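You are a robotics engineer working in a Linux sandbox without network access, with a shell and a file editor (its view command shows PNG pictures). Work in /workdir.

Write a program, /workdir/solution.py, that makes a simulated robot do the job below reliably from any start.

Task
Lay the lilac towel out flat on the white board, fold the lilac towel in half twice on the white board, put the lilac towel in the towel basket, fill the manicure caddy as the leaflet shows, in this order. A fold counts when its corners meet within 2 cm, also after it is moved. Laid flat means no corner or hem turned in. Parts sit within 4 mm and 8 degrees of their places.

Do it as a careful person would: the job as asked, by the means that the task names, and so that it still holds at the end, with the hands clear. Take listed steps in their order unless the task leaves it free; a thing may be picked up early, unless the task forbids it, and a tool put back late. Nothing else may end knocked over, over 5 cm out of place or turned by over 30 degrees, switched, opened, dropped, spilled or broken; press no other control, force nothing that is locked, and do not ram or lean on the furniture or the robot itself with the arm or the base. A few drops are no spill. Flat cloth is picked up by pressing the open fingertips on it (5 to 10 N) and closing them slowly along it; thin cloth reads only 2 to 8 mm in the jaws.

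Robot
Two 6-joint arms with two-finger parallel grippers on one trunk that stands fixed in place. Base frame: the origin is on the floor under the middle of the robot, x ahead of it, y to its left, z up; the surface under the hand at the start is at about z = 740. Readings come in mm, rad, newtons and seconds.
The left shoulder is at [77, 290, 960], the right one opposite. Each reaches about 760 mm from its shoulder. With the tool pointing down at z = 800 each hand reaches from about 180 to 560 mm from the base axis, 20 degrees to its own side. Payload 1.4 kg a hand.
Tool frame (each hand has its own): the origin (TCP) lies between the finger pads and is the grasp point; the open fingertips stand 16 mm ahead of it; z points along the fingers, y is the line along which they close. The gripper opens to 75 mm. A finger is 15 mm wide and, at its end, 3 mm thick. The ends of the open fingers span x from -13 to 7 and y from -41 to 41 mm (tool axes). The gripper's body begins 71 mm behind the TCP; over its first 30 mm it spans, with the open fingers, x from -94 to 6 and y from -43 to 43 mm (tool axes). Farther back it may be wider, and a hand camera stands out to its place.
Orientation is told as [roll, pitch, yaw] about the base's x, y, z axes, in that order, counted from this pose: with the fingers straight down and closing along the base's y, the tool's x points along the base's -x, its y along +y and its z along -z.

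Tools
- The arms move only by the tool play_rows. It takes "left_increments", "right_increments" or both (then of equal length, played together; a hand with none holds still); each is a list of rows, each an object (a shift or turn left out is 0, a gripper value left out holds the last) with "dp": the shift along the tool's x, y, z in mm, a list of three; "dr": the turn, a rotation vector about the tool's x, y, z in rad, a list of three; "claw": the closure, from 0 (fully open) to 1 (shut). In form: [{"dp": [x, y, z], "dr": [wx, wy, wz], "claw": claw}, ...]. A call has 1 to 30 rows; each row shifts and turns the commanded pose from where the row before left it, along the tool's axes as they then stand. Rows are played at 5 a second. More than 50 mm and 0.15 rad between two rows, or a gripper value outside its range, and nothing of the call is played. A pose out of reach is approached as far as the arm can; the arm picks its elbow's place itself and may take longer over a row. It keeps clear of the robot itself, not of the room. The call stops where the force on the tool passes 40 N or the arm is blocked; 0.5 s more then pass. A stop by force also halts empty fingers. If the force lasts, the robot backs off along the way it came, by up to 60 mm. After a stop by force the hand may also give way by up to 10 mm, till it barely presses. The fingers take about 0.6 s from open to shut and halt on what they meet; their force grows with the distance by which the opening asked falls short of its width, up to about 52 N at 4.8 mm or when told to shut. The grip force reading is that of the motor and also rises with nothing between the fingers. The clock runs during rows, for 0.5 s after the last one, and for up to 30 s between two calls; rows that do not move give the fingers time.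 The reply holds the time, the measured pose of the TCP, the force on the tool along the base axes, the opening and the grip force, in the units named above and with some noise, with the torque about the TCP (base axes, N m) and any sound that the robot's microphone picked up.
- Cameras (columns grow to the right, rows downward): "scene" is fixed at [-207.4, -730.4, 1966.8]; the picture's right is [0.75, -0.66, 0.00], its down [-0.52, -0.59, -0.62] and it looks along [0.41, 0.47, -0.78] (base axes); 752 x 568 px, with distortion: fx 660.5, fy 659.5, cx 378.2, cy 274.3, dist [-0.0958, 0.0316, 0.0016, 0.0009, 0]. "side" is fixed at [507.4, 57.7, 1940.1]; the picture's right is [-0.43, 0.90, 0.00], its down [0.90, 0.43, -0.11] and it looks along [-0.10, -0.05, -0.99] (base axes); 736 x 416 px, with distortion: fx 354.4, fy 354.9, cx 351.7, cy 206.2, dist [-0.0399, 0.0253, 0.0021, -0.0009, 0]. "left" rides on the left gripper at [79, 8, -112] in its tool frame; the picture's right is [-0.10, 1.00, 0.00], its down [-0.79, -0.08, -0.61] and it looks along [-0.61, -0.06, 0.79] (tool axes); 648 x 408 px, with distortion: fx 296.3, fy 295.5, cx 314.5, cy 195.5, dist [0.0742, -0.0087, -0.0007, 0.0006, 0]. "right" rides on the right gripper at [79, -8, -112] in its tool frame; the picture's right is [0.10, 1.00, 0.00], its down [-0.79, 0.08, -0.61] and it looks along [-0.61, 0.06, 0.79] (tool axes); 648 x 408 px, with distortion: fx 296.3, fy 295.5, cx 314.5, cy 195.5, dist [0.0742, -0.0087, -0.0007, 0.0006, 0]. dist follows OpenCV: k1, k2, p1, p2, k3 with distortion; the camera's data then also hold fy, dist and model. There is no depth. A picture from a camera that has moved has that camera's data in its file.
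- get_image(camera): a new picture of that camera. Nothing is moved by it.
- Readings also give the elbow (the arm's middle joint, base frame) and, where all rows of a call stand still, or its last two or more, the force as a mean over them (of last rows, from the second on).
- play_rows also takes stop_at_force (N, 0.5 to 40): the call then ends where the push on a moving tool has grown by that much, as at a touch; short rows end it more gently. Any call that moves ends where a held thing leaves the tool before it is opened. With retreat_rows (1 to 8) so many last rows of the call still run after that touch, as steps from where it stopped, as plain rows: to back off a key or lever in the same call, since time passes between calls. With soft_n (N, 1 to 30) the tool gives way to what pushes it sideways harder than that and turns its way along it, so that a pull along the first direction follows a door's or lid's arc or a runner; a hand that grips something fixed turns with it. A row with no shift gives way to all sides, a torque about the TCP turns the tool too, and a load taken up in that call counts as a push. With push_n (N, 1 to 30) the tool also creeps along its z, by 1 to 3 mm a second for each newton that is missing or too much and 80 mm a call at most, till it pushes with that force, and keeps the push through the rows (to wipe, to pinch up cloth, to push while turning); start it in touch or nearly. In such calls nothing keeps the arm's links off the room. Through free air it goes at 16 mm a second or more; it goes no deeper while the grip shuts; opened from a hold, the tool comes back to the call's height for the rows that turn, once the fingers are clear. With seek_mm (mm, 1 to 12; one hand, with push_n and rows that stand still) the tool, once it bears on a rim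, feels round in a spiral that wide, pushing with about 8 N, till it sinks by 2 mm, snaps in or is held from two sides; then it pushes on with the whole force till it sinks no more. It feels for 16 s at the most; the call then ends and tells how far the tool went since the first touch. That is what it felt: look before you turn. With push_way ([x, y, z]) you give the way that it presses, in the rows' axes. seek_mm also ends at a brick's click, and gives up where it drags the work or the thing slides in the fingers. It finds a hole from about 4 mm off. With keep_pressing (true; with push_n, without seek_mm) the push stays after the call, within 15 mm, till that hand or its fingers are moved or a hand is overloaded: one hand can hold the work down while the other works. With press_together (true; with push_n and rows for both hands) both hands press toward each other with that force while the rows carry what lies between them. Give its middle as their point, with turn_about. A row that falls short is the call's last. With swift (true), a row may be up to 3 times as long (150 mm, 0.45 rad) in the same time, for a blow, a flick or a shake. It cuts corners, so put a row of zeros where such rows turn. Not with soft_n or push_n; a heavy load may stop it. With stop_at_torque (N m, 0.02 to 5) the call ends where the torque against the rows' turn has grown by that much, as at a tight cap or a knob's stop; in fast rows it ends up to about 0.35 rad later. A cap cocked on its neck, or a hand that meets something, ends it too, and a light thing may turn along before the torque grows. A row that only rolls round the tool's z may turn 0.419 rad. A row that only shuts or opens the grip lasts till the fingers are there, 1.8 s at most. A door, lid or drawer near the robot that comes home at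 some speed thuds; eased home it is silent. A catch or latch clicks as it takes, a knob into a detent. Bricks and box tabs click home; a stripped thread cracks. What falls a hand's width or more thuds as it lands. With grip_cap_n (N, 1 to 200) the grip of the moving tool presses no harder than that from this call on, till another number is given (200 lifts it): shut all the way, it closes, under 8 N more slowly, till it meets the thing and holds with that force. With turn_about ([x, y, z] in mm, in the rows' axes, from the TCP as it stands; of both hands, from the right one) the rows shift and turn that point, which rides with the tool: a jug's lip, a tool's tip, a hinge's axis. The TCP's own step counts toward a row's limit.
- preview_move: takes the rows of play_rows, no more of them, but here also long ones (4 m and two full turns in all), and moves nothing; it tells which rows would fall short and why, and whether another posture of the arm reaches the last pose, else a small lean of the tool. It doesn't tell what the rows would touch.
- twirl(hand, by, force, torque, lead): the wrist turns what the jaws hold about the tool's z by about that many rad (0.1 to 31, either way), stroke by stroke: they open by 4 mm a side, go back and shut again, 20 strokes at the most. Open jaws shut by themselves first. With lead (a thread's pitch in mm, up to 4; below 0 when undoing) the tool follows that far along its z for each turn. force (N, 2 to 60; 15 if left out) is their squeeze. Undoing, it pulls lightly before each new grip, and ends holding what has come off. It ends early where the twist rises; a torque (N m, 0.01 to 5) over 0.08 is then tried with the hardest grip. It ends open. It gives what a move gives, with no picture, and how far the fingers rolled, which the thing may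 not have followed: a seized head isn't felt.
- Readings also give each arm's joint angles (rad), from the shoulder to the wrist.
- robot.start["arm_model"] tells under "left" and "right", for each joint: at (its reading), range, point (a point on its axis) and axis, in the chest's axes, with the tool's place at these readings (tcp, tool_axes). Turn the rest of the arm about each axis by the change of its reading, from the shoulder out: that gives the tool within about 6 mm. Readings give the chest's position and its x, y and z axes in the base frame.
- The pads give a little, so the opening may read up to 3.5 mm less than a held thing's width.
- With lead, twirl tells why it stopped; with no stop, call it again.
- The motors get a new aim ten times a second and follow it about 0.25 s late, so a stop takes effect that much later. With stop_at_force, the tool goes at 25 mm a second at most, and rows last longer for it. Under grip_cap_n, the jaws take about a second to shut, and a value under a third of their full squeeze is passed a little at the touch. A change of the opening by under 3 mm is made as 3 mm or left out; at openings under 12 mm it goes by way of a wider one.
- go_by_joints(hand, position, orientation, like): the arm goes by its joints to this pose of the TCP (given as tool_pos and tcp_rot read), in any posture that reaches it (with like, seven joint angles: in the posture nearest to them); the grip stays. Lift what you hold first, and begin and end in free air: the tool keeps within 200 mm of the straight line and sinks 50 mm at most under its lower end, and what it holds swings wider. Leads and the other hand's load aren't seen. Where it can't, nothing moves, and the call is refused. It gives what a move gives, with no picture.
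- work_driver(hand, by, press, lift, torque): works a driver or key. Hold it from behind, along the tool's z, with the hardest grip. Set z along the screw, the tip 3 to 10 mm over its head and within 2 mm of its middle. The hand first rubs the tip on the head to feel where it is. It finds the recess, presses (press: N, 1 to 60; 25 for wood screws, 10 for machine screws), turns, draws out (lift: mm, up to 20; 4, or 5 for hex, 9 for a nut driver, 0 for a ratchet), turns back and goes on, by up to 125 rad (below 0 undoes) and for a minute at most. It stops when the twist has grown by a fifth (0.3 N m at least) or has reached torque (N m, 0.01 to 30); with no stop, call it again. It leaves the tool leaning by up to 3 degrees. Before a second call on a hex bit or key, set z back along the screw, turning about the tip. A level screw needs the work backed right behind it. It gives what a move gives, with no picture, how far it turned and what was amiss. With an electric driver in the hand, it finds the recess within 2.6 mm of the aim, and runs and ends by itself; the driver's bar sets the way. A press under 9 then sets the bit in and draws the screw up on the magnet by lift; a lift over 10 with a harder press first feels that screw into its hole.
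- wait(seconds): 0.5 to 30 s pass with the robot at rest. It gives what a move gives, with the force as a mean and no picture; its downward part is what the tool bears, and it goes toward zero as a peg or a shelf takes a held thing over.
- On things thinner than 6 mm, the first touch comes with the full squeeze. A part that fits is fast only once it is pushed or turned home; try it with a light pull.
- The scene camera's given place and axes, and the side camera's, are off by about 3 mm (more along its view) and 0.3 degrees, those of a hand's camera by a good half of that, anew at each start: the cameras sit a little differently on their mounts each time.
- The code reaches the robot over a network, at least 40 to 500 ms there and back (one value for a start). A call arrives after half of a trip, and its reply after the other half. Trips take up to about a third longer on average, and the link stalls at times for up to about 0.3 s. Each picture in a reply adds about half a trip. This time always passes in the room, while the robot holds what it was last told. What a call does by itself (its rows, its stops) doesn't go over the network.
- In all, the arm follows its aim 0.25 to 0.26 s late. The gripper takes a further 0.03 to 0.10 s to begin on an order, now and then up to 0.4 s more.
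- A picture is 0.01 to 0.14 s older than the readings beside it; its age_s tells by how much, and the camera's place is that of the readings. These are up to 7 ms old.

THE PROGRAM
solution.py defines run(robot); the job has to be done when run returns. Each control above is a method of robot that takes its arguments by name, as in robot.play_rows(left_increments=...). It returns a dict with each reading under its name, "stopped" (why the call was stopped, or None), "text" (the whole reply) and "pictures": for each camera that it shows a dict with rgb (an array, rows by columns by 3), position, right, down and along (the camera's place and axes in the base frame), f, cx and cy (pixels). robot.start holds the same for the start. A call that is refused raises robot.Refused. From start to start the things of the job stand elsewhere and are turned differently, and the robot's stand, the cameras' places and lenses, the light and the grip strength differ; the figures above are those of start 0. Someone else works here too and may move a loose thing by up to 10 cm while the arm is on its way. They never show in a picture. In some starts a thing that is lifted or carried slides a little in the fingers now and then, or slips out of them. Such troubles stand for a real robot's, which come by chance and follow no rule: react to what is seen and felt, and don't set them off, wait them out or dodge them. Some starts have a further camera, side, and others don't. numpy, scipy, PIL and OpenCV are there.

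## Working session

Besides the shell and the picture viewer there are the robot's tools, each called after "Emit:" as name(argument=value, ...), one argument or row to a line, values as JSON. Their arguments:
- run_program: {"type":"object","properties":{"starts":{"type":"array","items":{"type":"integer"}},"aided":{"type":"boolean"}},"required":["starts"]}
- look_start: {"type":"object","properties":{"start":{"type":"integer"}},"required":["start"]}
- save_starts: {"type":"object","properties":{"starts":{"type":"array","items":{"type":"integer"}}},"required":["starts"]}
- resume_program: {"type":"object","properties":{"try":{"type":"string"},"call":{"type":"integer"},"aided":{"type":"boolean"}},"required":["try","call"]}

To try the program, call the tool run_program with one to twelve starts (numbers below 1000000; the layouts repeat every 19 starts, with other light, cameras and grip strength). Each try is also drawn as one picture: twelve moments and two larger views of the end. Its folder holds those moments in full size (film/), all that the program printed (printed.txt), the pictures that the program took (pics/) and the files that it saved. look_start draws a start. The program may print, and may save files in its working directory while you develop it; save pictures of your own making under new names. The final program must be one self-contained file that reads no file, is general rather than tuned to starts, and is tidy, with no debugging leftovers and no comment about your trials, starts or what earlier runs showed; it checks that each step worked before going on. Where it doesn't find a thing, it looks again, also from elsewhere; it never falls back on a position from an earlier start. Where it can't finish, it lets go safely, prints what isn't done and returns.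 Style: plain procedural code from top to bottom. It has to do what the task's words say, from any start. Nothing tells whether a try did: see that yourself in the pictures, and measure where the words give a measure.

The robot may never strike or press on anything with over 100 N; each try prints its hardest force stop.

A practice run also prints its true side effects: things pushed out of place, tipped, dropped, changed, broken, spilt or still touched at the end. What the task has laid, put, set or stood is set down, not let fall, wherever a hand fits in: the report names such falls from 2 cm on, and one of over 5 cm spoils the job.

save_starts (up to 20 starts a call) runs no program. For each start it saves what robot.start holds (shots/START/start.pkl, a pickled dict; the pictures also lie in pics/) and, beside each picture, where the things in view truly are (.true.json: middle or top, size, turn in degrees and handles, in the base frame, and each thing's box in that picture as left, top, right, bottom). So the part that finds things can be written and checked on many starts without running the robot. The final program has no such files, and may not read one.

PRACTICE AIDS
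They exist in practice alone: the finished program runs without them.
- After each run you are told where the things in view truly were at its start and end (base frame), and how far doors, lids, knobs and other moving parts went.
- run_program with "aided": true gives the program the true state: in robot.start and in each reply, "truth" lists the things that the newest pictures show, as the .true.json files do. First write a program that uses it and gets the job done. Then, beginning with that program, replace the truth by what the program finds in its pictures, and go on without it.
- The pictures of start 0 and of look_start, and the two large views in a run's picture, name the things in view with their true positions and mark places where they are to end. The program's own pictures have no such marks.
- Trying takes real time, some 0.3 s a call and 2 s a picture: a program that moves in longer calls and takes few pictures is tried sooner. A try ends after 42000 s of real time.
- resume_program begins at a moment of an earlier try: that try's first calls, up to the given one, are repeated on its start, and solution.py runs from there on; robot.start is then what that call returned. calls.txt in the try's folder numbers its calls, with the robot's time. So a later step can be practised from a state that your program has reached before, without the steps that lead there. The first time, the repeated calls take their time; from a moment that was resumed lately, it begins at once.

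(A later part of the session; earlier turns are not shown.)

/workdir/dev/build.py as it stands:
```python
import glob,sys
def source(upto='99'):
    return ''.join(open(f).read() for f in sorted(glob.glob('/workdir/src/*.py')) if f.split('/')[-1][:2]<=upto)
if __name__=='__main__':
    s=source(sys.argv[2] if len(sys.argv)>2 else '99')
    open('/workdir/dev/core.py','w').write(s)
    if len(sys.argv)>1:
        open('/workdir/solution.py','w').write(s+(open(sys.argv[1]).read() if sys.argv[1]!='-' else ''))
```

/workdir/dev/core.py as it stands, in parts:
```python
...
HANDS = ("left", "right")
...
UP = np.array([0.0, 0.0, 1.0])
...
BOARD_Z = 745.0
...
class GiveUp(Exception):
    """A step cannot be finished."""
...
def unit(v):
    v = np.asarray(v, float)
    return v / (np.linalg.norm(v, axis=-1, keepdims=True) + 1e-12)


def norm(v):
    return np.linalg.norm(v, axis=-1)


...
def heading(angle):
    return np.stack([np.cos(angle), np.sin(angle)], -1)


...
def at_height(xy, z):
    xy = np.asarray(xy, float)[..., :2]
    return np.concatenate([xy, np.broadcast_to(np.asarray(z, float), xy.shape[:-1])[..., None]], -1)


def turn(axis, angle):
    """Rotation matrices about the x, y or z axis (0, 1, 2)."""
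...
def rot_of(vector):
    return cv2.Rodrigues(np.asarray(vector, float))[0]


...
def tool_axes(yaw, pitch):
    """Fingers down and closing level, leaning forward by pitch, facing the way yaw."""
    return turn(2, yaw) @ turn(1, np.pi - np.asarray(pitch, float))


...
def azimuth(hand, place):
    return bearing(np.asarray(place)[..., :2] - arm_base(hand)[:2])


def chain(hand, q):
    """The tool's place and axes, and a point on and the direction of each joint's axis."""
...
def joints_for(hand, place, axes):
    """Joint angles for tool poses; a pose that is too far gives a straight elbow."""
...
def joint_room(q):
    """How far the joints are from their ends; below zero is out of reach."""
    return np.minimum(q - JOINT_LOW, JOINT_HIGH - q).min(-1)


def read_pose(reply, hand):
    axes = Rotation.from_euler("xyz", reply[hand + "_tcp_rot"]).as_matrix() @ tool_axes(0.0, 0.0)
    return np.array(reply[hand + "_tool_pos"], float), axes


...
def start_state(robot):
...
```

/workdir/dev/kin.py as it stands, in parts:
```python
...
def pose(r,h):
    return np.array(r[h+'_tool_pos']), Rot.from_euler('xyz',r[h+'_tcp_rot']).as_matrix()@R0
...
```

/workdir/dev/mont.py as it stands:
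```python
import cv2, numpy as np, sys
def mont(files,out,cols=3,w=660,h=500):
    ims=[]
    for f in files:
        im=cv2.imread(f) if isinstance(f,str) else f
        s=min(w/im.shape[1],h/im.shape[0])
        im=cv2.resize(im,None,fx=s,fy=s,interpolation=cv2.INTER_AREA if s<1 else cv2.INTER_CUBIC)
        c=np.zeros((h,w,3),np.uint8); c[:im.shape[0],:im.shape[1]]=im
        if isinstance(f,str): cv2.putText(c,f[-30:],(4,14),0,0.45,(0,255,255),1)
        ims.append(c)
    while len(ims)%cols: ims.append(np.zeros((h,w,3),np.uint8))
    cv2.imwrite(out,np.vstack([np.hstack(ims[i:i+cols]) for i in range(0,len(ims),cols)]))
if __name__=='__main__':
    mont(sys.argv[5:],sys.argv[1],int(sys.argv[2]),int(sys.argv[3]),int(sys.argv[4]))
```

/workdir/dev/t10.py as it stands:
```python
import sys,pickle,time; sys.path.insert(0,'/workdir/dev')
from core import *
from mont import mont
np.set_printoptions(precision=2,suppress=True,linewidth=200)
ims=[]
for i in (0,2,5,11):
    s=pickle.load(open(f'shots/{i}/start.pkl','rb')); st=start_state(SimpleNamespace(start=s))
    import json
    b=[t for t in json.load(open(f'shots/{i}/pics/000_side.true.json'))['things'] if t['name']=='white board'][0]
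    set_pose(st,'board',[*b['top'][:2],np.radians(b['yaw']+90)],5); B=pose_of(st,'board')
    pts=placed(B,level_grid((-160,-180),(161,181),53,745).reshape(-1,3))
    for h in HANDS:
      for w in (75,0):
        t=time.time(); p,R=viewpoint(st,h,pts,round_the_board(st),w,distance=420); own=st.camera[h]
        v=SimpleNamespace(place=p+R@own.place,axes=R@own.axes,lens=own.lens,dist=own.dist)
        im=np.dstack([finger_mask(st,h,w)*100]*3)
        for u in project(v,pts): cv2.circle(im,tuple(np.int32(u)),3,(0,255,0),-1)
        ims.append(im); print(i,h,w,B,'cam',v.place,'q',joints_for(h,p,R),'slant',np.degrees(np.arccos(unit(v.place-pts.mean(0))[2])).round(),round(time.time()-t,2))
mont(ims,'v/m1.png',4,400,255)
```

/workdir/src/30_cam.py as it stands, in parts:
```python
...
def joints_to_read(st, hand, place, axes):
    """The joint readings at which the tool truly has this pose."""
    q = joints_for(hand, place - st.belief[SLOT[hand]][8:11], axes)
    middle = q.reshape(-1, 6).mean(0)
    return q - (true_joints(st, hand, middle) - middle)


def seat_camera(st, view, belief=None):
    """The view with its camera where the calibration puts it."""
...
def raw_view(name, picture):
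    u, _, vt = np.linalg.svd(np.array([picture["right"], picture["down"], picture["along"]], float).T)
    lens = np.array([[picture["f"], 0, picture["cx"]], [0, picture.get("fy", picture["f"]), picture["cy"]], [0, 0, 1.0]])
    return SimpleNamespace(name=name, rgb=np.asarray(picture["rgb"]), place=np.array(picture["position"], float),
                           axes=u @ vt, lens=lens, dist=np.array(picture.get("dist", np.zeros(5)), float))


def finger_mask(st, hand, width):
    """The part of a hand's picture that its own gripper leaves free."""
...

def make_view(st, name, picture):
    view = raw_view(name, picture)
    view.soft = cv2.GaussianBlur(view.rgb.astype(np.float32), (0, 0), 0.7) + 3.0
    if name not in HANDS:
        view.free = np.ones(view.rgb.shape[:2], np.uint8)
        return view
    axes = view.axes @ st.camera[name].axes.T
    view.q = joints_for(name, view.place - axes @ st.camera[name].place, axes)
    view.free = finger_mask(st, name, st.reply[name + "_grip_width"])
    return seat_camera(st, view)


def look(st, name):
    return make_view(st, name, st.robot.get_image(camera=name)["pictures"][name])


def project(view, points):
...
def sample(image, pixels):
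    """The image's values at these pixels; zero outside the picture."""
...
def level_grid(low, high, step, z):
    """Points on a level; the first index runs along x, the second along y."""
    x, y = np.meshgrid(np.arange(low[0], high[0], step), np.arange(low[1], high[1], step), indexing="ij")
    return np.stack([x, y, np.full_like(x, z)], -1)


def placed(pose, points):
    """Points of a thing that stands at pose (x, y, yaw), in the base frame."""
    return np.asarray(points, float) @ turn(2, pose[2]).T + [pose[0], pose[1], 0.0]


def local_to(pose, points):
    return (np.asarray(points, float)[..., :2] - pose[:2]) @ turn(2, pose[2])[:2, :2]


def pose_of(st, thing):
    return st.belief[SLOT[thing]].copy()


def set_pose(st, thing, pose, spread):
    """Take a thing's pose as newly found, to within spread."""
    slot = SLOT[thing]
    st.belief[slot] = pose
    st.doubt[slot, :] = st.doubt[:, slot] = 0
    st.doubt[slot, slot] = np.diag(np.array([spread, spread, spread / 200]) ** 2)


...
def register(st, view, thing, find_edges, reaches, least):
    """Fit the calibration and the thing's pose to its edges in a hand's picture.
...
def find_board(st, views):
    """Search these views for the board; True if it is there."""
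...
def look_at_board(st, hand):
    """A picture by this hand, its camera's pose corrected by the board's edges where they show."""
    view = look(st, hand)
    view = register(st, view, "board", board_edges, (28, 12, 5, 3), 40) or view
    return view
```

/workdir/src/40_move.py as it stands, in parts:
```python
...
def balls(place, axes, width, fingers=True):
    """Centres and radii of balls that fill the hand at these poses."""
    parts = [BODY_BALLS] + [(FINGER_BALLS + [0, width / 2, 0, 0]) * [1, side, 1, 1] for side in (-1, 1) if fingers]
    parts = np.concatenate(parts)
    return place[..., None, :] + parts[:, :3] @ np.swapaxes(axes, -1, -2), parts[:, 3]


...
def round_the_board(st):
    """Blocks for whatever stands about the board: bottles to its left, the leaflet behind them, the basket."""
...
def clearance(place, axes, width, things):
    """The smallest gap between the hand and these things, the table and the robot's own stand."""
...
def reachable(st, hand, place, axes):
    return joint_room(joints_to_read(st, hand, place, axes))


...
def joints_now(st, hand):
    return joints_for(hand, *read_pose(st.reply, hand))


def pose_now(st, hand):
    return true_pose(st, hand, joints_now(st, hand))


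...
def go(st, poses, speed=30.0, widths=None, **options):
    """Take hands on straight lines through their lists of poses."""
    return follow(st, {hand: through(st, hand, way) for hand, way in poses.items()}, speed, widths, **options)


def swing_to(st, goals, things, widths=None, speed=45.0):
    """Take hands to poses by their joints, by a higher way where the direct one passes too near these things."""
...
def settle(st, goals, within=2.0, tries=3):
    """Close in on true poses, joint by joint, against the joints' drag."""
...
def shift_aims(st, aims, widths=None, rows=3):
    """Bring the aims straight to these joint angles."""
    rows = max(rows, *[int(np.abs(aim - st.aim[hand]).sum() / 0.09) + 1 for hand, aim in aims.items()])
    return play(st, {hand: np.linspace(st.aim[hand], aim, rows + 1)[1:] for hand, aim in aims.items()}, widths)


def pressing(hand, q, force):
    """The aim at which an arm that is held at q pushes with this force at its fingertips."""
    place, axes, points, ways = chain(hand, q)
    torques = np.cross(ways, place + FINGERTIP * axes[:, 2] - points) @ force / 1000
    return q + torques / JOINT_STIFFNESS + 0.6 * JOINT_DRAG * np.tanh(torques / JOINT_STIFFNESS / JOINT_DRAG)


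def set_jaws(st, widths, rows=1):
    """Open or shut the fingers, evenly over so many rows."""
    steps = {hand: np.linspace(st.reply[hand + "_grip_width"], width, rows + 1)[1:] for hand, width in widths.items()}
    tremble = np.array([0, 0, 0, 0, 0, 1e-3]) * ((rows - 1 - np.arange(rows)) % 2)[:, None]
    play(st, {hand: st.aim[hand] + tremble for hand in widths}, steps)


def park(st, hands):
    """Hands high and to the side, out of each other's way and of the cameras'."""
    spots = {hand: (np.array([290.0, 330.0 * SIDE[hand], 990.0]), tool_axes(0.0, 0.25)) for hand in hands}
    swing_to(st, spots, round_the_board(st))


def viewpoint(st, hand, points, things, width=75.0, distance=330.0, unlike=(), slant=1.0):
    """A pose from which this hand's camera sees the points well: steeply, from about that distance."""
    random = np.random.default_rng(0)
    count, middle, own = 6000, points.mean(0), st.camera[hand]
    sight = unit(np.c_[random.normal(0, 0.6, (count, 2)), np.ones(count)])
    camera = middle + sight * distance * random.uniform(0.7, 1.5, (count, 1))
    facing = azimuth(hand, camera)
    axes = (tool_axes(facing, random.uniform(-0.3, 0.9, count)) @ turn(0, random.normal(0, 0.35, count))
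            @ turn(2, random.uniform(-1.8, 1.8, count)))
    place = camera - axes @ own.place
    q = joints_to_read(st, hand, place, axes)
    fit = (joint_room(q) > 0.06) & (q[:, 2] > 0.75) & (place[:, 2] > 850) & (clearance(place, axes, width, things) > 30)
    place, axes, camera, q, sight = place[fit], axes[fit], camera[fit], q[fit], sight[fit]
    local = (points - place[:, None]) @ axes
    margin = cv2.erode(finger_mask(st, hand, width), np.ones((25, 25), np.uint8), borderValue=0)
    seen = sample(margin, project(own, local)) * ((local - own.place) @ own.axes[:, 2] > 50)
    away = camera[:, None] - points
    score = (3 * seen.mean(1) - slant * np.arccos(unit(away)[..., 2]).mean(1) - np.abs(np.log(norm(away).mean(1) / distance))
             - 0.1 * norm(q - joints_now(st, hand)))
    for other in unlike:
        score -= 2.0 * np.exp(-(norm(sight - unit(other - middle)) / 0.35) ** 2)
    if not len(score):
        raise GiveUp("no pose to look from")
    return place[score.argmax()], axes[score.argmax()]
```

View /workdir/v/m1.png

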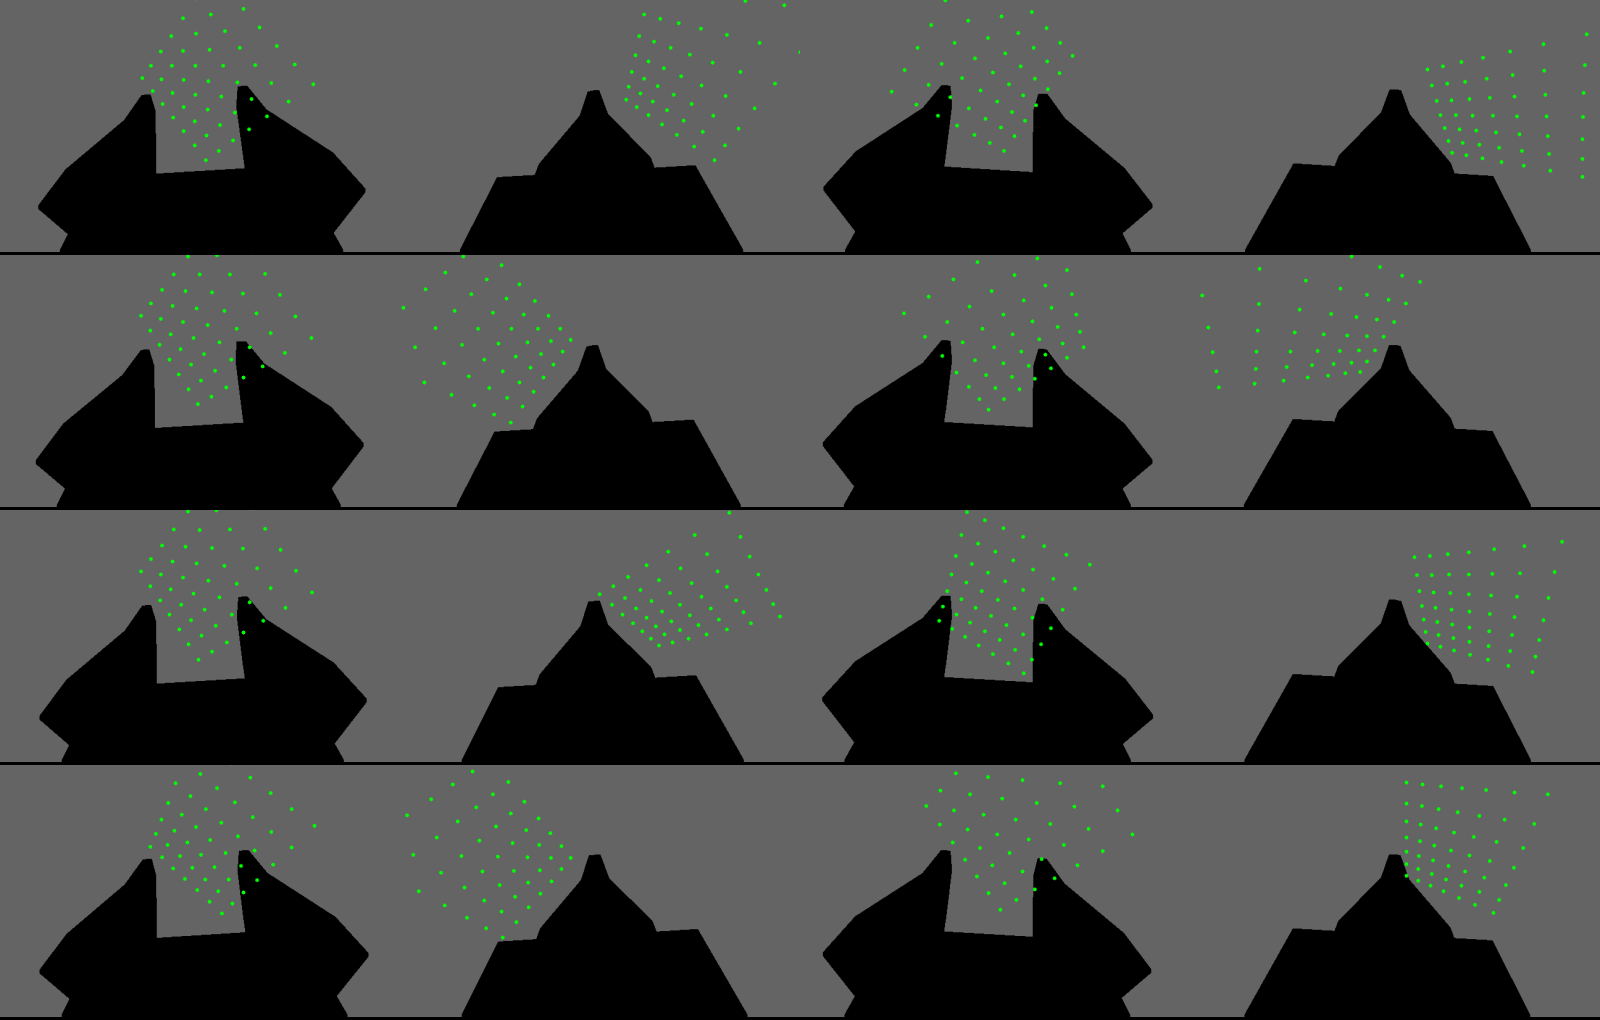

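```bash
cd /workdir; python3 - <<'E'
s=open('src/40_move.py').read()
old=s[s.index('def viewpoint('):]
new='''def viewpoint(st, hand, points, things, width=0.0, distance=420.0, unlike=(), slant=1.0):
    """A pose from which this hand's camera sees the points well: steeply, from about that distance."""
    random = np.random.default_rng(0)
    count, middle, own = 4000, points.mean(0), st.camera[hand]
    margin = cv2.erode(finger_mask(st, hand, width), np.ones((25, 25), np.uint8), borderValue=0)
    sight = unit(np.c_[random.normal(0, 0.6, (count, 2)), np.ones(count)])
    tried = np.c_[middle + sight * distance * random.uniform(0.7, 1.5, (count, 1)), random.uniform(-0.3, 0.9, count),
                  random.normal(0, 0.35, count), random.uniform(-1.8, 1.8, count)]
    for spread in (1.0, 0.5, 0.0):
        camera = tried[:, :3]
        axes = tool_axes(azimuth(hand, camera), tried[:, 3]) @ turn(0, tried[:, 4]) @ turn(2, tried[:, 5])
        place = camera - axes @ own.place
        q = joints_to_read(st, hand, place, axes)
        fit = (joint_room(q) > 0.08) & (q[:, 2] > 0.8) & (place[:, 2] > 850) & (clearance(place, axes, width, things) > 30)
        if not fit.any():
            raise GiveUp("no pose to look from")
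        place, axes, camera, q, tried = place[fit], axes[fit], camera[fit], q[fit], tried[fit]
        local, away = (points - place[:, None]) @ axes, camera[:, None] - points
        seen = sample(margin, project(own, local)) * ((local - own.place) @ own.axes[:, 2] > 50)
        score = (4 * seen.mean(1) - slant * np.arccos(unit(away)[..., 2]).mean(1)
                 - np.abs(np.log(norm(away).mean(1) / distance)) - 0.1 * norm(q - joints_now(st, hand)))
        for other in unlike:
            score -= 2.0 * np.exp(-(norm(unit(camera - middle) - unit(other - middle)) / 0.4) ** 2)
        best = tried[np.argsort(-score)[:20]]
        tried = np.repeat(best, 50, 0)
        tried = np.r_[best, tried + spread * random.normal(size=tried.shape) * [30, 30, 30, 0.1, 0.1, 0.2]]
    return place[score.argmax()], axes[score.argmax()]


'''
s=s.replace(old,new); open('src/40_move.py','w').write(s)
s=open('src/30_cam.py').read()
old=s[s.index('def make_view('):s.index('def look(st, name)')]
new='''def hide_arm(st, view, hand):
    """Leave out of a view what this arm covers."""
    place, axes = pose_now(st, hand)
    joints = chain(hand, joints_now(st, hand))[2]
    centres, radii = balls(place, axes, st.reply[hand + "_grip_width"])
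    centres = np.concatenate([centres] + [np.linspace(joints[i], joints[i + 1], 9) for i in (1, 2, 3)])
    radii = np.r_[radii + 10, np.full(27, 60.0)]
    depths = (centres - view.place) @ view.axes[:, 2]
    for pixel, depth, radius in zip(project(view, centres), depths, radii):
        if depth > radius:
            cv2.circle(view.free, (int(pixel[0]), int(pixel[1])), int(1.15 * view.lens[0, 0] * radius / depth), 0, -1)


def make_view(st, name, picture):
    view = raw_view(name, picture)
    view.soft = cv2.GaussianBlur(view.rgb.astype(np.float32), (0, 0), 0.7) + 3.0
    view.free = np.ones(view.rgb.shape[:2], np.uint8)
    if name in HANDS:
        axes = view.axes @ st.camera[name].axes.T
        view.q = joints_for(name, view.place - axes @ st.camera[name].place, axes)
        view.free = finger_mask(st, name, st.reply[name + "_grip_width"])
        view = seat_camera(st, view)
    for hand in HANDS:
        if hand != name:
            hide_arm(st, view, hand)
    return view


'''
s=s.replace(old,new); open('src/30_cam.py','w').write(s)
E
cat > dev/rig.py <<'E'


# ======== experiment rig (development only)
import os, pickle, time, copy, traceback
np.set_printoptions(precision=1, suppress=True, linewidth=200)
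START = int(os.getcwd().split('_start')[-1].split('_')[0]) if '_start' in os.getcwd() else 0


class Logged:
    def __init__(self, robot):
        self.robot, self.start, self.Refused, self.log, self.st, self.truth, self.tag = robot, robot.start, robot.Refused, [], None, robot.start.get('truth'), ''
        self.known = {}
        self.t0 = time.time()
        self.note(robot.start)

    def note(self, r):
        for t in r.get('truth') or []:
            if 'centre' in t: self.known[t['name']] = t

    def __getattr__(self, name):
        def call(**kw):
            r = getattr(self.robot, name)(**kw)
            self.note(r)
            keep = {k: v for k, v in r.items() if k not in ('pictures', 'truth')}
            keep['pictures'] = {c: {k: v for k, v in p.items() if k != 'rgb'} for c, p in (r.get('pictures') or {}).items()}
            self.log.append(dict(n=len(self.log) + 1, call=name, kw=kw, tag=self.tag, r=keep, real=time.time() - self.t0, truth=dict(self.known),
                                 aim=dict(self.st.aim) if self.st else None, belief=self.st.belief.copy() if self.st else None,
                                 doubt=self.st.doubt.astype(np.float32) if self.st and name == 'get_image' else None,
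                                 seen_at=dict(self.st.seen_at) if self.st else None))
            if r.get('stopped') or 'out of reach' in r.get('text', ''):
                print('   !! call', len(self.log), self.tag, r.get('stopped'), r['text'][:200].split('\n')[0])
            return r
        return call

    def save(self):
        pickle.dump(self.log, open('log.pkl', 'wb'))


def mine(st, p):
    """A true place in my frame (by the board)."""
    b = st.robot.known['white board']
    p = np.asarray(p, float)
    return placed(pose_of(st, 'board'), at_height(local_to(np.array([*b['centre'][:2], np.radians(b['yaw'] + 90)]), p), p[..., 2]))


def own_corners(st):
    return mine(st, st.robot.known['lilac towel']['own_corners'])


def tell(st, tag, hands=()):
    st.robot.tag = tag
    t = st.robot.known.get('lilac towel', {})
    s = '%s #%d t=%.0f real=%.0f open=%s' % (tag, len(st.robot.log), st.reply['t'], time.time() - st.robot.t0, t.get('lies_open'))
    for h in hands:
        p, R = pose_now(st, h)
        s += ' | %s %s w=%.1f F=%s' % (h[0], p, st.reply[h + '_grip_width'], st.reply[h + '_force'])
        if t:
            c = (own_corners(st) - p) @ R
            k = norm(c).argmin()
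            s += ' corner%d in tool %s' % (k, c[k])
    print(s)


def experiment(robot, body):
    robot = Logged(robot)
    st = robot.st = start_state(robot)
    try:
        body(st)
    except Exception:
        traceback.print_exc(file=__import__('sys').stdout)
    finally:
        robot.save()

E
cat > dev/e1.py <<'E'
CONTACT = np.array([5.0, 0.0, 16.0])
def board_points(st):
    return placed(pose_of(st,'board'),level_grid((-180,-220),(181,221),72,745).reshape(-1,3))
def survey(st, hands):
    views=[]
    for h in hands:
        swing_to(st,{h:viewpoint(st,h,board_points(st),round_the_board(st))},round_the_board(st),{h:0.0})
        views.append(look_at_board(st,h))
        park(st,[h])
    return views
def high_pose(st,h,xy,z,yaw):
    for pitch in np.arange(0.2,1.5,0.05):
        p,R=np.r_[xy,z],tool_axes(yaw,pitch)
        if reachable(st,h,p,R)>0.02: return p,R
    return high_pose(st,h,xy-10*heading(azimuth(h,xy)),z,yaw)
def body(st):
    robot=st.robot
    V=[(24,16,0,7),(40,12,0,7),(40,22,0,7),(55,18,0,7),(45,12,1,7),(30,12,0,5),
       (24,16,0,10),(40,12,0,4),(40,22,0,10),(55,18,0,4),(45,16,1,7),(30,20,0,7)]
    width,depth,along,force=V[START%12]; away=START%2
    print('variant',width,depth,along,force,'away',away)
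    views=[make_view(st,n,p) for n,p in robot.start['pictures'].items()]
    ok=find_board(st,views); print('board',ok,pose_of(st,'board'))
    if not ok:
        b=robot.known['white board']; set_pose(st,'board',[*b['centre'][:2],np.radians(b['yaw']+90)],10)
    for v in views:
        if v.name in HANDS: register(st,v,'board',board_edges,(28,12,5,3),40)
    park(st,HANDS); survey(st,HANDS); tell(st,'surveyed')
    h='right'; B=pose_of(st,'board'); things=round_the_board(st)
    c=own_corners(st)[1]; yaw=np.radians(10)+B[2]; g=at_height(c[:2]+depth*heading(yaw),BOARD_Z)
    R=tool_axes(yaw+(np.pi/2 if along else 0),0.15 if along else 0.45)
    if along: R=rot_of(-0.35*np.r_[heading(yaw+np.pi/2),0])@R if reachable(st,h,g-R@CONTACT,R)<0.05 else R
    swing_to(st,{h:(g-R@CONTACT+90*UP,R)},things,{h:width}); look_at_board(st,h)
    g=at_height(own_corners(st)[1][:2]+depth*heading(yaw),BOARD_Z); P=g-R@CONTACT
    go(st,{h:[(P+20*UP,R)]},20); print('err',pose_now(st,h)[0]-P-20*UP)
    for k in range(3):
        done=settle(st,{h:(P+20*UP,R)},1.5,1); print('err',done,pose_now(st,h)[0]-P-20*UP)
        if done: break
    look(st,h)
    go(st,{h:[(P+3*UP,R)]},8); print('err',pose_now(st,h)[0]-P); tell(st,'down',[h])
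    shift_aims(st,{h:pressing(h,joints_to_read(st,h,P+1*UP,R),-force*UP)},rows=4); print('err',pose_now(st,h)[0]-P); tell(st,'press',[h]); look(st,h)
    set_jaws(st,{h:0.0},8); print('err',pose_now(st,h)[0]-P); tell(st,'pinch',[h]); look(st,h)
    go(st,{h:[(P+30*UP,R),(P+110*UP,R)]},20); tell(st,'lift',[h]); look(st,h)
    if away: a,b=placed(B,[-110,-150,0])[:2],placed(B,[110,130,0])[:2]
    else: a,b=placed(B,[0,120,0])[:2],placed(B,[-150,-190,0])[:2]
    top=high_pose(st,h,a,1170.,azimuth(h,a)+(np.pi/2 if along else 0)*0)
    go(st,{h:[top]},35); tell(st,'high',[h]); print(own_corners(st).tolist()); look(st,'scene'); look(st,'side')
    way=[high_pose(st,h,a+(b-a)*s,z,azimuth(h,a+(b-a)*s)) for s,z in ((0.1,1090),(0.5,930),(0.85,800),(1,772))]
    go(st,{h:way},28); tell(st,'laid',[h])
    set_jaws(st,{h:40.0},2)
    p,R=pose_now(st,h); go(st,{h:[(p+70*UP-20*R[:,2],R)]},25); park(st,[h]); tell(st,'done'); print(own_corners(st).tolist())
    look(st,'side'); survey(st,['right'])
def run(robot): experiment(robot,body)
E
cat > dev/mk.sh <<'E'
#!/bin/bash
# mk.sh experiment.py : solution.py = src + rig + experiment
cd /workdir; cat dev/rig.py "$@" > /tmp/extra.py; python3 dev/build.py /tmp/extra.py; python3 -m py_compile solution.py
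E
chmod +x dev/mk.sh; dev/mk.sh dev/e1.py; python3 dev/t10.py | head -8
cat > dev/fake.py <<'E'
# kinematic stand-in robot to catch coding errors: python3 dev/fake.py START
import sys,pickle,os,json,importlib.util,numpy as np
sys.path.insert(0,'/workdir/dev')
k=int(sys.argv[1]); os.makedirs(f'/tmp/fake_start{k}',exist_ok=True); os.chdir(f'/tmp/fake_start{k}')
spec=importlib.util.spec_from_file_location('sol','/workdir/solution.py'); S=importlib.util.module_from_spec(spec); spec.loader.exec_module(S)
class Fake:
    class Refused(Exception): pass
    def __init__(s):
        s.start=pickle.load(open(f'/workdir/shots/{k}/start.pkl','rb')); T={}
        for c in ('side','scene','left','right'):
            for t in json.load(open(f'/workdir/shots/{k}/pics/000_{c}.true.json'))['things']:
                if 'centre' in t: T[t['name']]=t
        s.start['truth']=list(T.values()); s.r={a:b for a,b in s.start.items() if a!='pictures'}; s.r['stopped']=None; s.r['text']=''
        s.pose={h:S.read_pose(s.start,h) for h in S.HANDS}; s.seat={}
        for h in S.HANDS:
            v=S.raw_view(h,s.start['pictures'][h]); p,R=s.pose[h]; s.seat[h]=(R.T@(v.place-p),R.T@v.axes)
    def play_rows(s,left_increments=None,right_increments=None,**kw):
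        s.r=dict(s.r)
        for h,rows in (('left',left_increments),('right',right_increments)):
            if not rows: continue
            assert len(rows)<=30
            p,R=s.pose[h]
            for row in rows:
                assert S.norm(row.get('dp',[0,0,0]))<=50 and S.norm(row.get('dr',[0,0,0]))<=0.15,row
                p=p+R@row.get('dp',[0,0,0]); R=R@S.rot_of(row.get('dr',[0,0,0]))
                if 'claw' in row: s.r[h+'_grip_width']=75*(1-row['claw'])
            s.pose[h]=(p,R); s.r[h+'_tool_pos']=p.tolist(); s.r[h+'_tcp_rot']=S.Rotation.from_matrix(R@S.tool_axes(0,0).T).as_euler('xyz').tolist(); n=len(rows)
        s.r['t']+=n*0.2+0.7
        return s.r
    def wait(s,seconds): return s.r
    def get_image(s,camera):
        P=dict(s.start['pictures'][camera])
        if camera in S.HANDS:
            p,R=s.pose[camera]; A=R@s.seat[camera][1]; P.update(position=p+R@s.seat[camera][0],right=A[:,0],down=A[:,1],along=A[:,2],rgb=P['rgb']*0)
        return dict(pictures={camera:P},stopped=None,text='')
S.run(Fake())
E
python3 dev/fake.py 4; python3 dev/fake.py 11
```

```text
0 left 75 [480.   -68.    -0.02] cam [ 115.59  230.26 1119.56] q [-0.82 -0.48  1.89  1.2  -0.09 -0.16] slant 52.0 0.06
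0 left 0 [480.   -68.    -0.02] cam [ 231.15  118.31 1234.98] q [-1.23  0.09  1.38  1.15 -0.88  0.79] slant 33.0 0.05
0 right 75 [480.   -68.    -0.02] cam [ 338.84 -221.24 1174.33] q [ 0.64  0.29  1.28  1.38  0.45 -0.73] slant 24.0 0.05
0 right 0 [480.   -68.    -0.02] cam [ 362.58 -259.16 1249.22] q [ 0.54  0.22  1.06  1.34  0.44 -0.99] slant 22.0 0.05
2 left 75 [408.    53.     0.02] cam [ 440.09  226.01 1109.75] q [ 0.11  0.55  1.54  1.06  0.95 -1.4 ] slant 28.0 0.05
2 left 0 [408.    53.     0.02] cam [ 207.28  242.75 1233.21] q [-1.02 -0.25  1.61  1.29 -0.79  0.65] slant 31.0 0.05
2 right 75 [408.    53.     0.02] cam [ 291.93 -194.31 1232.06] q [ 0.98 -0.21  1.62  1.3   0.34 -1.37] slant 28.0 0.05
2 right 0 [408.    53.     0.02] cam [ 311.75 -182.98 1241.59] q [ 0.84  0.19  1.1   1.38  0.48 -0.83] slant 25.0 0.05
variant 45 12 1 7 away 0
board True [390.   90.    0.1]
surveyed #7 t=17 real=0 open=0.31
err [-2.5 -4.7 -9.1]
err False [2.4 4.6 9.1]
err False [-2.5 -4.7 -9. ]
err False [2.4 4.6 9.1]
err [-3.  -4.6 -5.9]
down #15 t=29 real=0 open=0.31 | r [352.6  34.7 755.6] w=45.0 F=[-0.8, 0.2, 0.3] corner1 in tool [-0.4  8.2  7.9]
err [-15.  -15.  -25.1]
press #16 t=31 real=0 open=0.31 | r [340.6  24.3 736.4] w=45.0 F=[-0.8, 0.2, 0.3] corner1 in tool [-10.9  -4.6 -10.8]
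err [-15.  -15.  -25.1]
pinch #18 t=33 real=0 open=0.31 | r [340.6  24.3 736.4] w=0.0 F=[-0.8, 0.2, 0.3] corner1 in tool [-10.9  -4.6 -10.8]
lift #20 t=36 real=0 open=0.31 | r [357.2  41.4 881.1] w=0.0 F=[-0.8, 0.2, 0.3] corner1 in tool [ 25.6  15.8 130.4]
high #22 t=39 real=0 open=0.31 | r [ 389.9  206.  1169.9] w=0.0 F=[-0.8, 0.2, 0.3] corner0 in tool [414.    2.5  98. ]
[[356.68138618277186, 162.5749279501589, 748.0], [344.1859041478635, 34.794401543686114, 748.0], [505.33085453541656, 40.65144555863564, 748.0], [443.82091196074316, 168.87596335636567, 748.0]]
laid #25 t=44 real=0 open=0.31 | r [ 237.2 -108.9  773.1] w=0.0 F=[-0.8, 0.2, 0.3] corner1 in tool [-169.    18.4   61.7]
done #28 t=50 real=0 open=0.31
[[356.68138618277186, 162.5749279501589, 748.0], [344.1859041478635, 34.794401543686114, 748.0], [505.33085453541656, 40.65144555863564, 748.0], [443.82091196074316, 168.87596335636567, 748.0]]
variant 30 20 0 7 away 1
board False [0. 0. 0.]
surveyed #7 t=14 real=0 open=0.31
err [ -4.3  -3.1 -10. ]
err False [ 4.6  2.3 10.2]
err False [ -4.8  -2.4 -10. ]
err False [ 4.6  2.3 10.2]
err [-4.8 -2.9 -6.8]
down #15 t=26 real=0 open=0.31 | r [457.7 -16.7 754.8] w=30.0 F=[-0.4, -0.7, 0.2] corner1 in tool [14.   2.2  0.9]
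err [-30.9 -19.3 -34. ]
press #16 t=27 real=0 open=0.31 | r [431.6 -33.1 727.6] w=30.0 F=[-0.4, -0.7, 0.2] corner1 in tool [-22.   13.1 -14.9]
err [-30.9 -19.3 -34. ]
pinch #18 t=29 real=0 open=0.31 | r [431.6 -33.1 727.6] w=0.0 F=[-0.4, -0.7, 0.2] corner1 in tool [-22.   13.1 -14.9]
lift #20 t=32 real=0 open=0.31 | r [464.8 -12.1 882. ] w=0.0 F=[-0.4, -0.7, 0.2] corner1 in tool [ 78.1  -2.4 110.7]
high #22 t=36 real=0 open=0.31 | r [ 379.  -117.  1168.2] w=0.0 F=[-0.4, -0.7, 0.2] corner1 in tool [164.7  52.6 401.4]
[[460.1477441398415, 111.19591795955549, 748.0], [445.1772498026153, -16.58860496595017, 748.0], [606.2505803142709, -13.069770232269395, 748.0], [546.245382777727, 116.87012459838047, 748.0]]
laid #25 t=41 real=0 open=0.31 | r [602.  162.  770.2] w=0.0 F=[-0.4, -0.7, 0.2] corner3 in tool [ 54.4   1.9 -51.7]
done #28 t=49 real=0 open=0.31
[[460.1477441398415, 111.19591795955549, 748.0], [445.1772498026153, -16.58860496595017, 748.0], [606.2505803142709, -13.069770232269395, 748.0], [546.245382777727, 116.87012459838047, 748.0]]
```

```bash
cd /workdir; python3 - <<'E'
s=open('src/40_move.py').read()
s=s.replace("count, middle, own = 4000,","count, middle, own = 30000,").replace("for spread in (1.0, 0.5, 0.0):","for spread in (1.0, 1.0, 0.5, 0.0):").replace("[:20]]","[:40]]")
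old=s[s.index("        fit = (joint_room(q) > 0.08)"):s.index("        if not fit.any()")]
s=s.replace(old,'''        fit = (joint_room(q) > 0.08) & (q[:, 2] > 0.8) & (place[:, 2] > 850)
        fit[fit] = clearance(place[fit], axes[fit], width, things) > 30
''')
open('src/40_move.py','w').write(s)
E
dev/mk.sh dev/e1.py; python3 dev/t10.py | head -8; python3 dev/fake.py 4 | tail -1
```

```text
0 left 75 [480.   -68.    -0.02] cam [ 392.2    92.83 1191.3 ] q [-0.24  0.41  1.34  1.04  0.81 -1.51] slant 24.0 0.11
0 left 0 [480.   -68.    -0.02] cam [ 241.65   74.32 1203.09] q [-0.58  0.34  1.04  1.34  0.62 -0.67] slant 32.0 0.1
0 right 75 [480.   -68.    -0.02] cam [ 359.13  -88.19 1265.62] q [ 0.98  0.17  1.28  1.33  0.57 -1.7 ] slant 13.0 0.13
0 right 0 [480.   -68.    -0.02] cam [ 375.69 -206.99 1290.53] q [ 0.69  0.27  0.94  1.34  0.54 -1.24] slant 16.0 0.13
2 left 75 [408.    53.     0.02] cam [ 306.51  182.   1185.16] q [ 0.03 -0.09  1.95  1.38  0.77 -1.61] slant 22.0 0.12
2 left 0 [408.    53.     0.02] cam [ 154.8   133.41 1212.65] q [-0.59 -0.05  1.42  1.39  0.51 -0.65] slant 30.0 0.13
2 right 75 [408.    53.     0.02] cam [ 214.93  -19.93 1195.85] q [ 0.64  0.03  1.53  1.22 -0.28  1.52] slant 24.0 0.11
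2 right 0 [408.    53.     0.02] cam [ 297.59 -112.31 1338.46] q [ 0.22  0.11  1.06  1.34 -0.66  1.61] slant 17.0 0.12
[[356.68138618277186, 162.5749279501589, 748.0], [344.1859041478635, 34.794401543686114, 748.0], [505.33085453541656, 40.65144555863564, 748.0], [443.82091196074316, 168.87596335636567, 748.0]]
```

Emit:
run_program(
  starts=[0,1,2,3,4,5,6,7,8,9,10,11],
  aided=true,
)

```text
start 0: the program ran to its end; ended at 58 s after 32 calls; force stops 0; side effects: none; picture: runs/005_start0/film.png
truly, at the start (base frame, mm): lilac towel middle [522.0, -68.0, 763.0], its own corners [[450.0, 14.0, 748.0], [434.0, -114.0, 748.0], [596.0, -112.0, 748.0], [537.0, 18.0, 748.0]], 31% lying open; white board top [480.0, -68.0, 744.0], turned -91.0 degrees; towel basket top [441.0, -447.0, 745.0], turned -94.0 degrees; manicure caddy middle [568.0, 299.0, 753.0], turned -86.0 degrees; base coat bottle middle [343.0, 276.0, 780.0], turned -90.0 degrees; red lacquer bottle middle [323.0, 384.0, 780.0], turned 168.0 degrees; plum lacquer bottle middle [291.0, 256.0, 776.0], turned -20.0 degrees; top coat bottle middle [390.0, 433.0, 776.0], turned 117.0 degrees; remover bottle middle [414.0, 230.0, 789.0], turned -90.0 degrees; cuticle oil bottle middle [397.0, 367.0, 785.0], turned 113.0 degrees; hand cream pot middle [414.0, 305.0, 771.0], turned -90.0 degrees; white board middle [480.0, -68.0, 742.0], turned -91.0 degrees; bottle tray middle [380.0, 305.0, 744.0], turned -90.0 degrees; towel basket middle [441.0, -447.0, 762.0], turned -94.0 degrees
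truly, at the end (base frame, mm): lilac towel middle [522.0, -68.0, 763.0], its own corners [[450.0, 14.0, 748.0], [432.0, -111.0, 750.0], [596.0, -112.0, 748.0], [537.0, 18.0, 748.0]], 31% lying open; white board top [480.0, -68.0, 744.0], turned -91.0 degrees; towel basket top [441.0, -447.0, 745.0], turned -94.0 degrees; manicure caddy middle [568.0, 299.0, 753.0], turned -86.0 degrees; base coat bottle middle [343.0, 276.0, 780.0], turned -90.0 degrees; red lacquer bottle middle [323.0, 384.0, 780.0], turned 168.0 degrees; plum lacquer bottle middle [291.0, 256.0, 776.0], turned -20.0 degrees; top coat bottle middle [390.0, 433.0, 776.0], turned 117.0 degrees; remover bottle middle [414.0, 230.0, 789.0], turned -90.0 degrees; cuticle oil bottle middle [397.0, 367.0, 785.0], turned 113.0 degrees; hand cream pot middle [414.0, 305.0, 771.0], turned -90.0 degrees; bottle tray middle [380.0, 305.0, 744.0], turned -90.0 degrees; towel basket middle [441.0, -447.0, 762.0], turned -94.0 degrees; white board middle [480.0, -68.0, 742.0], turned -91.0 degrees
variant 24 16 0 7 away 0
board True [475.  -65.   -0.1]
surveyed #7 t=17 real=44 open=0.31
err [-2.9 -1.7 -1.2]
err False [2.8 1.4 1.3]
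err False [-1.5 -0.9 -1.3]
err False [0.5 0.9 2.2]
err [-0.1 -0.2  5.6]
down #15 t=29 real=109 open=0.31 | r [ 450.6 -112.6  767.2] w=24.0 F=[-0.4, 0.1, 2.9] corner1 in tool [19.3  5.3  8.7]
err [-1.6 -0.3  3.9]
press #16 t=30 real=125 open=0.31 | r [ 449.1 -112.7  765.5] w=23.9 F=[-0.9, -1.2, 10.8] corner1 in tool [17.2  5.2  7.8]
err [-0.8  1.1  3.2]
pinch #18 t=33 real=153 open=0.31 | r [ 449.8 -111.3  764.8] w=0.0 F=[-0.2, 0.0, 10.3] corner1 in tool [19.2  3.   7.2]
lift #20 t=36 real=178 open=0.31 | r [ 450.7 -112.1  870.6] w=0.0 F=[-0.5, -1.2, -1.3] corner1 in tool [ 66.    2.5 102.1]
high #22 t=40 real=191 open=0.31 | r [ 488.2   51.8 1171. ] w=0.0 F=[3.0, 1.9, 1.9] corner0 in tool [391.8  -9.2 167.3]
[[454.04733578529914, 13.442417814667209, 748.0], [435.2782983732404, -111.4444239046458, 750.0], [599.2690367995212, -113.45382938963692, 748.0], [541.0703079081313, 16.906854696580183, 748.0]]
laid #25 t=46 real=211 open=0.31 | r [ 324.7 -255.8  769. ] w=0.0 F=[1.4, 1.7, 1.2] corner1 in tool [-127.5  123.8   43. ]
done #28 t=51 real=226 open=0.31
[[454.04733578529914, 13.442417814667209, 748.0], [435.2782983732404, -111.4444239046458, 750.0], [599.2690367995212, -113.45382938963692, 748.0], [541.0703079081313, 16.906854696580183, 748.0]]

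start 1: the program ran to its end; ended at 61 s after 32 calls; force stops 0; side effects: none; picture: runs/005_start1/film.png
truly, at the start (base frame, mm): lilac towel middle [448.0, -27.0, 763.0], its own corners [[374.0, 53.0, 748.0], [361.0, -75.0, 748.0], [522.0, -69.0, 748.0], [461.0, 60.0, 748.0]], 31% lying open; white board top [405.0, -27.0, 744.0], turned -90.0 degrees; towel basket top [371.0, -391.0, 745.0], turned -92.0 degrees; manicure caddy middle [530.0, 380.0, 753.0], turned -172.0 degrees; base coat bottle middle [293.0, 326.0, 780.0], turned -90.0 degrees; red lacquer bottle middle [293.0, 440.0, 780.0], turned -90.0 degrees; plum lacquer bottle middle [293.0, 269.0, 780.0], turned -90.0 degrees; top coat bottle middle [241.0, 402.0, 776.0], turned 34.0 degrees; remover bottle middle [364.0, 280.0, 789.0], turned -90.0 degrees; cuticle oil bottle middle [342.0, 447.0, 785.0], turned 130.0 degrees; hand cream pot middle [364.0, 355.0, 771.0], turned -90.0 degrees; white board middle [405.0, -27.0, 742.0], turned -90.0 degrees; bottle tray middle [330.0, 355.0, 744.0], turned -90.0 degrees; towel basket middle [371.0, -391.0, 762.0], turned -92.0 degrees
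truly, at the end (base frame, mm): lilac towel middle [378.0, -47.0, 757.0], its own corners [[326.0, -182.0, 748.0], [522.0, 115.0, 764.0], [344.0, -61.0, 759.0], [338.0, -20.0, 748.0]], 39% lying open; white board top [405.0, -27.0, 744.0], turned -90.0 degrees; towel basket top [371.0, -391.0, 745.0], turned -92.0 degrees; manicure caddy middle [530.0, 380.0, 753.0], turned -172.0 degrees; base coat bottle middle [293.0, 326.0, 780.0], turned -90.0 degrees; red lacquer bottle middle [293.0, 440.0, 780.0], turned -90.0 degrees; plum lacquer bottle middle [293.0, 269.0, 780.0], turned -90.0 degrees; top coat bottle middle [241.0, 402.0, 776.0], turned 34.0 degrees; remover bottle middle [364.0, 280.0, 789.0], turned -90.0 degrees; cuticle oil bottle middle [342.0, 447.0, 785.0], turned 130.0 degrees; hand cream pot middle [364.0, 355.0, 771.0], turned -90.0 degrees; bottle tray middle [330.0, 355.0, 744.0], turned -90.0 degrees; towel basket middle [371.0, -391.0, 762.0], turned -92.0 degrees; white board middle [405.0, -27.0, 742.0], turned -90.0 degrees
variant 40 12 0 7 away 1
board True [415.  -20.    0.1]
surveyed #7 t=16 real=44 open=0.31
err [-3.2 -3.4 -2.3]
err False [3.9 2.5 2.9]
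err False [-4.9 -5.  -5. ]
err True [-0.8  0.  -0.4]
err [-1.3 -1.1  4.9]
down #15 t=29 real=104 open=0.31 | r [374.2 -68.5 766.4] w=40.2 F=[-0.4, -1.0, 2.5] corner1 in tool [14.9  9.  11.1]
err [-3.6 -0.6  2.5]
press #16 t=30 real=116 open=0.31 | r [371.9 -68.  764.1] w=39.8 F=[0.8, -0.8, 10.0] corner1 in tool [12.3  8.1 10.9]
err [-3.1  2.7  2.3]
pinch #18 t=33 real=139 open=0.32 | r [372.4 -64.7 763.9] w=2.3 F=[-0.6, 0.5, 10.6] corner1 in tool [ 1.  -0.8  6. ]
lift #20 t=36 real=168 open=0.34 | r [375.6 -66.8 871.7] w=2.3 F=[-0.3, 0.3, -1.4] corner1 in tool [ 3.1 -1.3  7.1]
high #22 t=40 real=197 open=0.18 | r [ 301.9 -172.  1167.3] w=2.3 F=[-0.7, 0.2, -1.6] corner1 in tool [4.8 2.9 5.5]
[[338.13819029316966, -180.38327765832855, 812.0], [300.0441621445467, -169.7134595056174, 1160.0], [282.00144946272303, -164.86985350583177, 898.0], [286.1421297076345, -65.83019090993334, 748.0]]
laid #25 t=46 real=251 open=0.38 | r [520.9 110.8 775.7] w=2.3 F=[-3.3, -3.3, 0.7] corner1 in tool [ 3.7 -2.9  8. ]
done #28 t=54 real=278 open=0.39
[[332.10370384250365, -176.43549685429085, 748.0], [525.5189289531335, 122.25422626219742, 764.0], [349.05297646118964, -55.28384743218244, 759.0], [342.6974004681737, -14.337459877271083, 748.0]]

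start 2: the program ran to its end; ended at 55 s after 30 calls; force stops 0; side effects: none; picture: runs/005_start2/film.png
truly, at the start (base frame, mm): lilac towel middle [450.0, 54.0, 763.0], its own corners [[376.0, 133.0, 748.0], [364.0, 5.0, 748.0], [525.0, 12.0, 748.0], [462.0, 141.0, 748.0]], 31% lying open; white board top [408.0, 53.0, 744.0], turned -89.0 degrees; towel basket top [387.0, -353.0, 745.0], turned -86.0 degrees; manicure caddy middle [548.0, 429.0, 753.0], turned -100.0 degrees; base coat bottle middle [293.0, 376.0, 780.0], turned -90.0 degrees; red lacquer bottle middle [346.0, 413.0, 780.0], turned -111.0 degrees; plum lacquer bottle middle [293.0, 319.0, 780.0], turned -90.0 degrees; top coat bottle middle [293.0, 433.0, 780.0], turned -90.0 degrees; remover bottle middle [364.0, 330.0, 789.0], turned -90.0 degrees; cuticle oil bottle middle [237.0, 400.0, 781.0], turned 127.0 degrees; hand cream pot middle [363.0, 476.0, 771.0], turned 28.0 degrees; white board middle [408.0, 53.0, 742.0], turned -89.0 degrees; bottle tray middle [331.0, 405.0, 744.0], turned -90.0 degrees; towel basket middle [387.0, -353.0, 762.0], turned -86.0 degrees
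truly, at the end (base frame, mm): lilac towel middle [320.0, 38.0, 761.0], its own corners [[379.0, 51.0, 754.0], [215.0, -143.0, 765.0], [370.0, 17.0, 773.0], [404.0, 149.0, 749.0]], 36% lying open; white board top [408.0, 53.0, 744.0], turned -89.0 degrees; towel basket top [387.0, -353.0, 745.0], turned -86.0 degrees; manicure caddy middle [548.0, 429.0, 753.0], turned -100.0 degrees; base coat bottle middle [293.0, 376.0, 780.0], turned -90.0 degrees; red lacquer bottle middle [346.0, 413.0, 780.0], turned -111.0 degrees; plum lacquer bottle middle [293.0, 319.0, 780.0], turned -90.0 degrees; top coat bottle middle [293.0, 433.0, 780.0], turned -90.0 degrees; remover bottle middle [364.0, 330.0, 789.0], turned -90.0 degrees; cuticle oil bottle middle [237.0, 400.0, 781.0], turned 127.0 degrees; hand cream pot middle [363.0, 476.0, 771.0], turned 28.0 degrees; towel basket middle [387.0, -353.0, 762.0], turned -86.0 degrees; bottle tray middle [331.0, 405.0, 744.0], turned -90.0 degrees; white board middle [408.0, 53.0, 742.0], turned -89.0 degrees
variant 40 22 0 7 away 0
board True [415.   60.    0.1]
surveyed #7 t=16 real=41 open=0.31
err [-0.9 -1.  -1.6]
err True [ 0.1  0.7 -0.2]
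err [0.8 2.3 7. ]
down #13 t=25 real=83 open=0.3 | r [387.9  10.9 768.6] w=40.0 F=[0.8, 0.9, 3.7] corner1 in tool [ 9.   4.9 -2.6]
err [-0.4  1.8  4.3]
press #14 t=27 real=97 open=0.3 | r [386.6  10.4 765.9] w=40.0 F=[-1.7, -0.8, 9.9] corner1 in tool [ 7.1  5.1 -3.5]
err [-1.2  4.8  3.6]
pinch #16 t=29 real=122 open=0.31 | r [385.9  13.4 765.2] w=3.4 F=[0.0, 0.6, 9.3] corner1 in tool [13.  -1.  -3.9]
lift #18 t=32 real=152 open=0.33 | r [386.    9.  869.4] w=3.1 F=[-0.3, -0.8, -2.3] corner1 in tool [16.7  0.  -3. ]
high #20 t=36 real=181 open=0.15 | r [ 412.5  170.2 1164.4] w=3.1 F=[-2.1, -4.0, -3.2] corner1 in tool [20.4  0.6 -2.6]
[[409.3769187571322, 143.84465448421784, 791.0], [405.445765958831, 161.8598158122884, 1147.0], [410.5489563675062, 188.84050237977226, 923.0], [471.5141015631569, 179.6073517109466, 748.0]]
laid #23 t=42 real=230 open=0.35 | r [ 264.2 -138.1  772.6] w=3.1 F=[0.9, 2.1, 0.5] corner1 in tool [15.5 -0.7 -3.7]
done #26 t=48 real=262 open=0.36
[[383.0215492799372, 50.94473790879491, 754.0], [218.2810431179823, -142.42683608672002, 765.0], [373.8916255624563, 16.97939538272903, 773.0], [408.396042167767, 148.84844116196854, 749.0]]

start 3: the program ran to its end; ended at 65 s after 32 calls; force stops 0; side effects: none; picture: runs/005_start3/film.png
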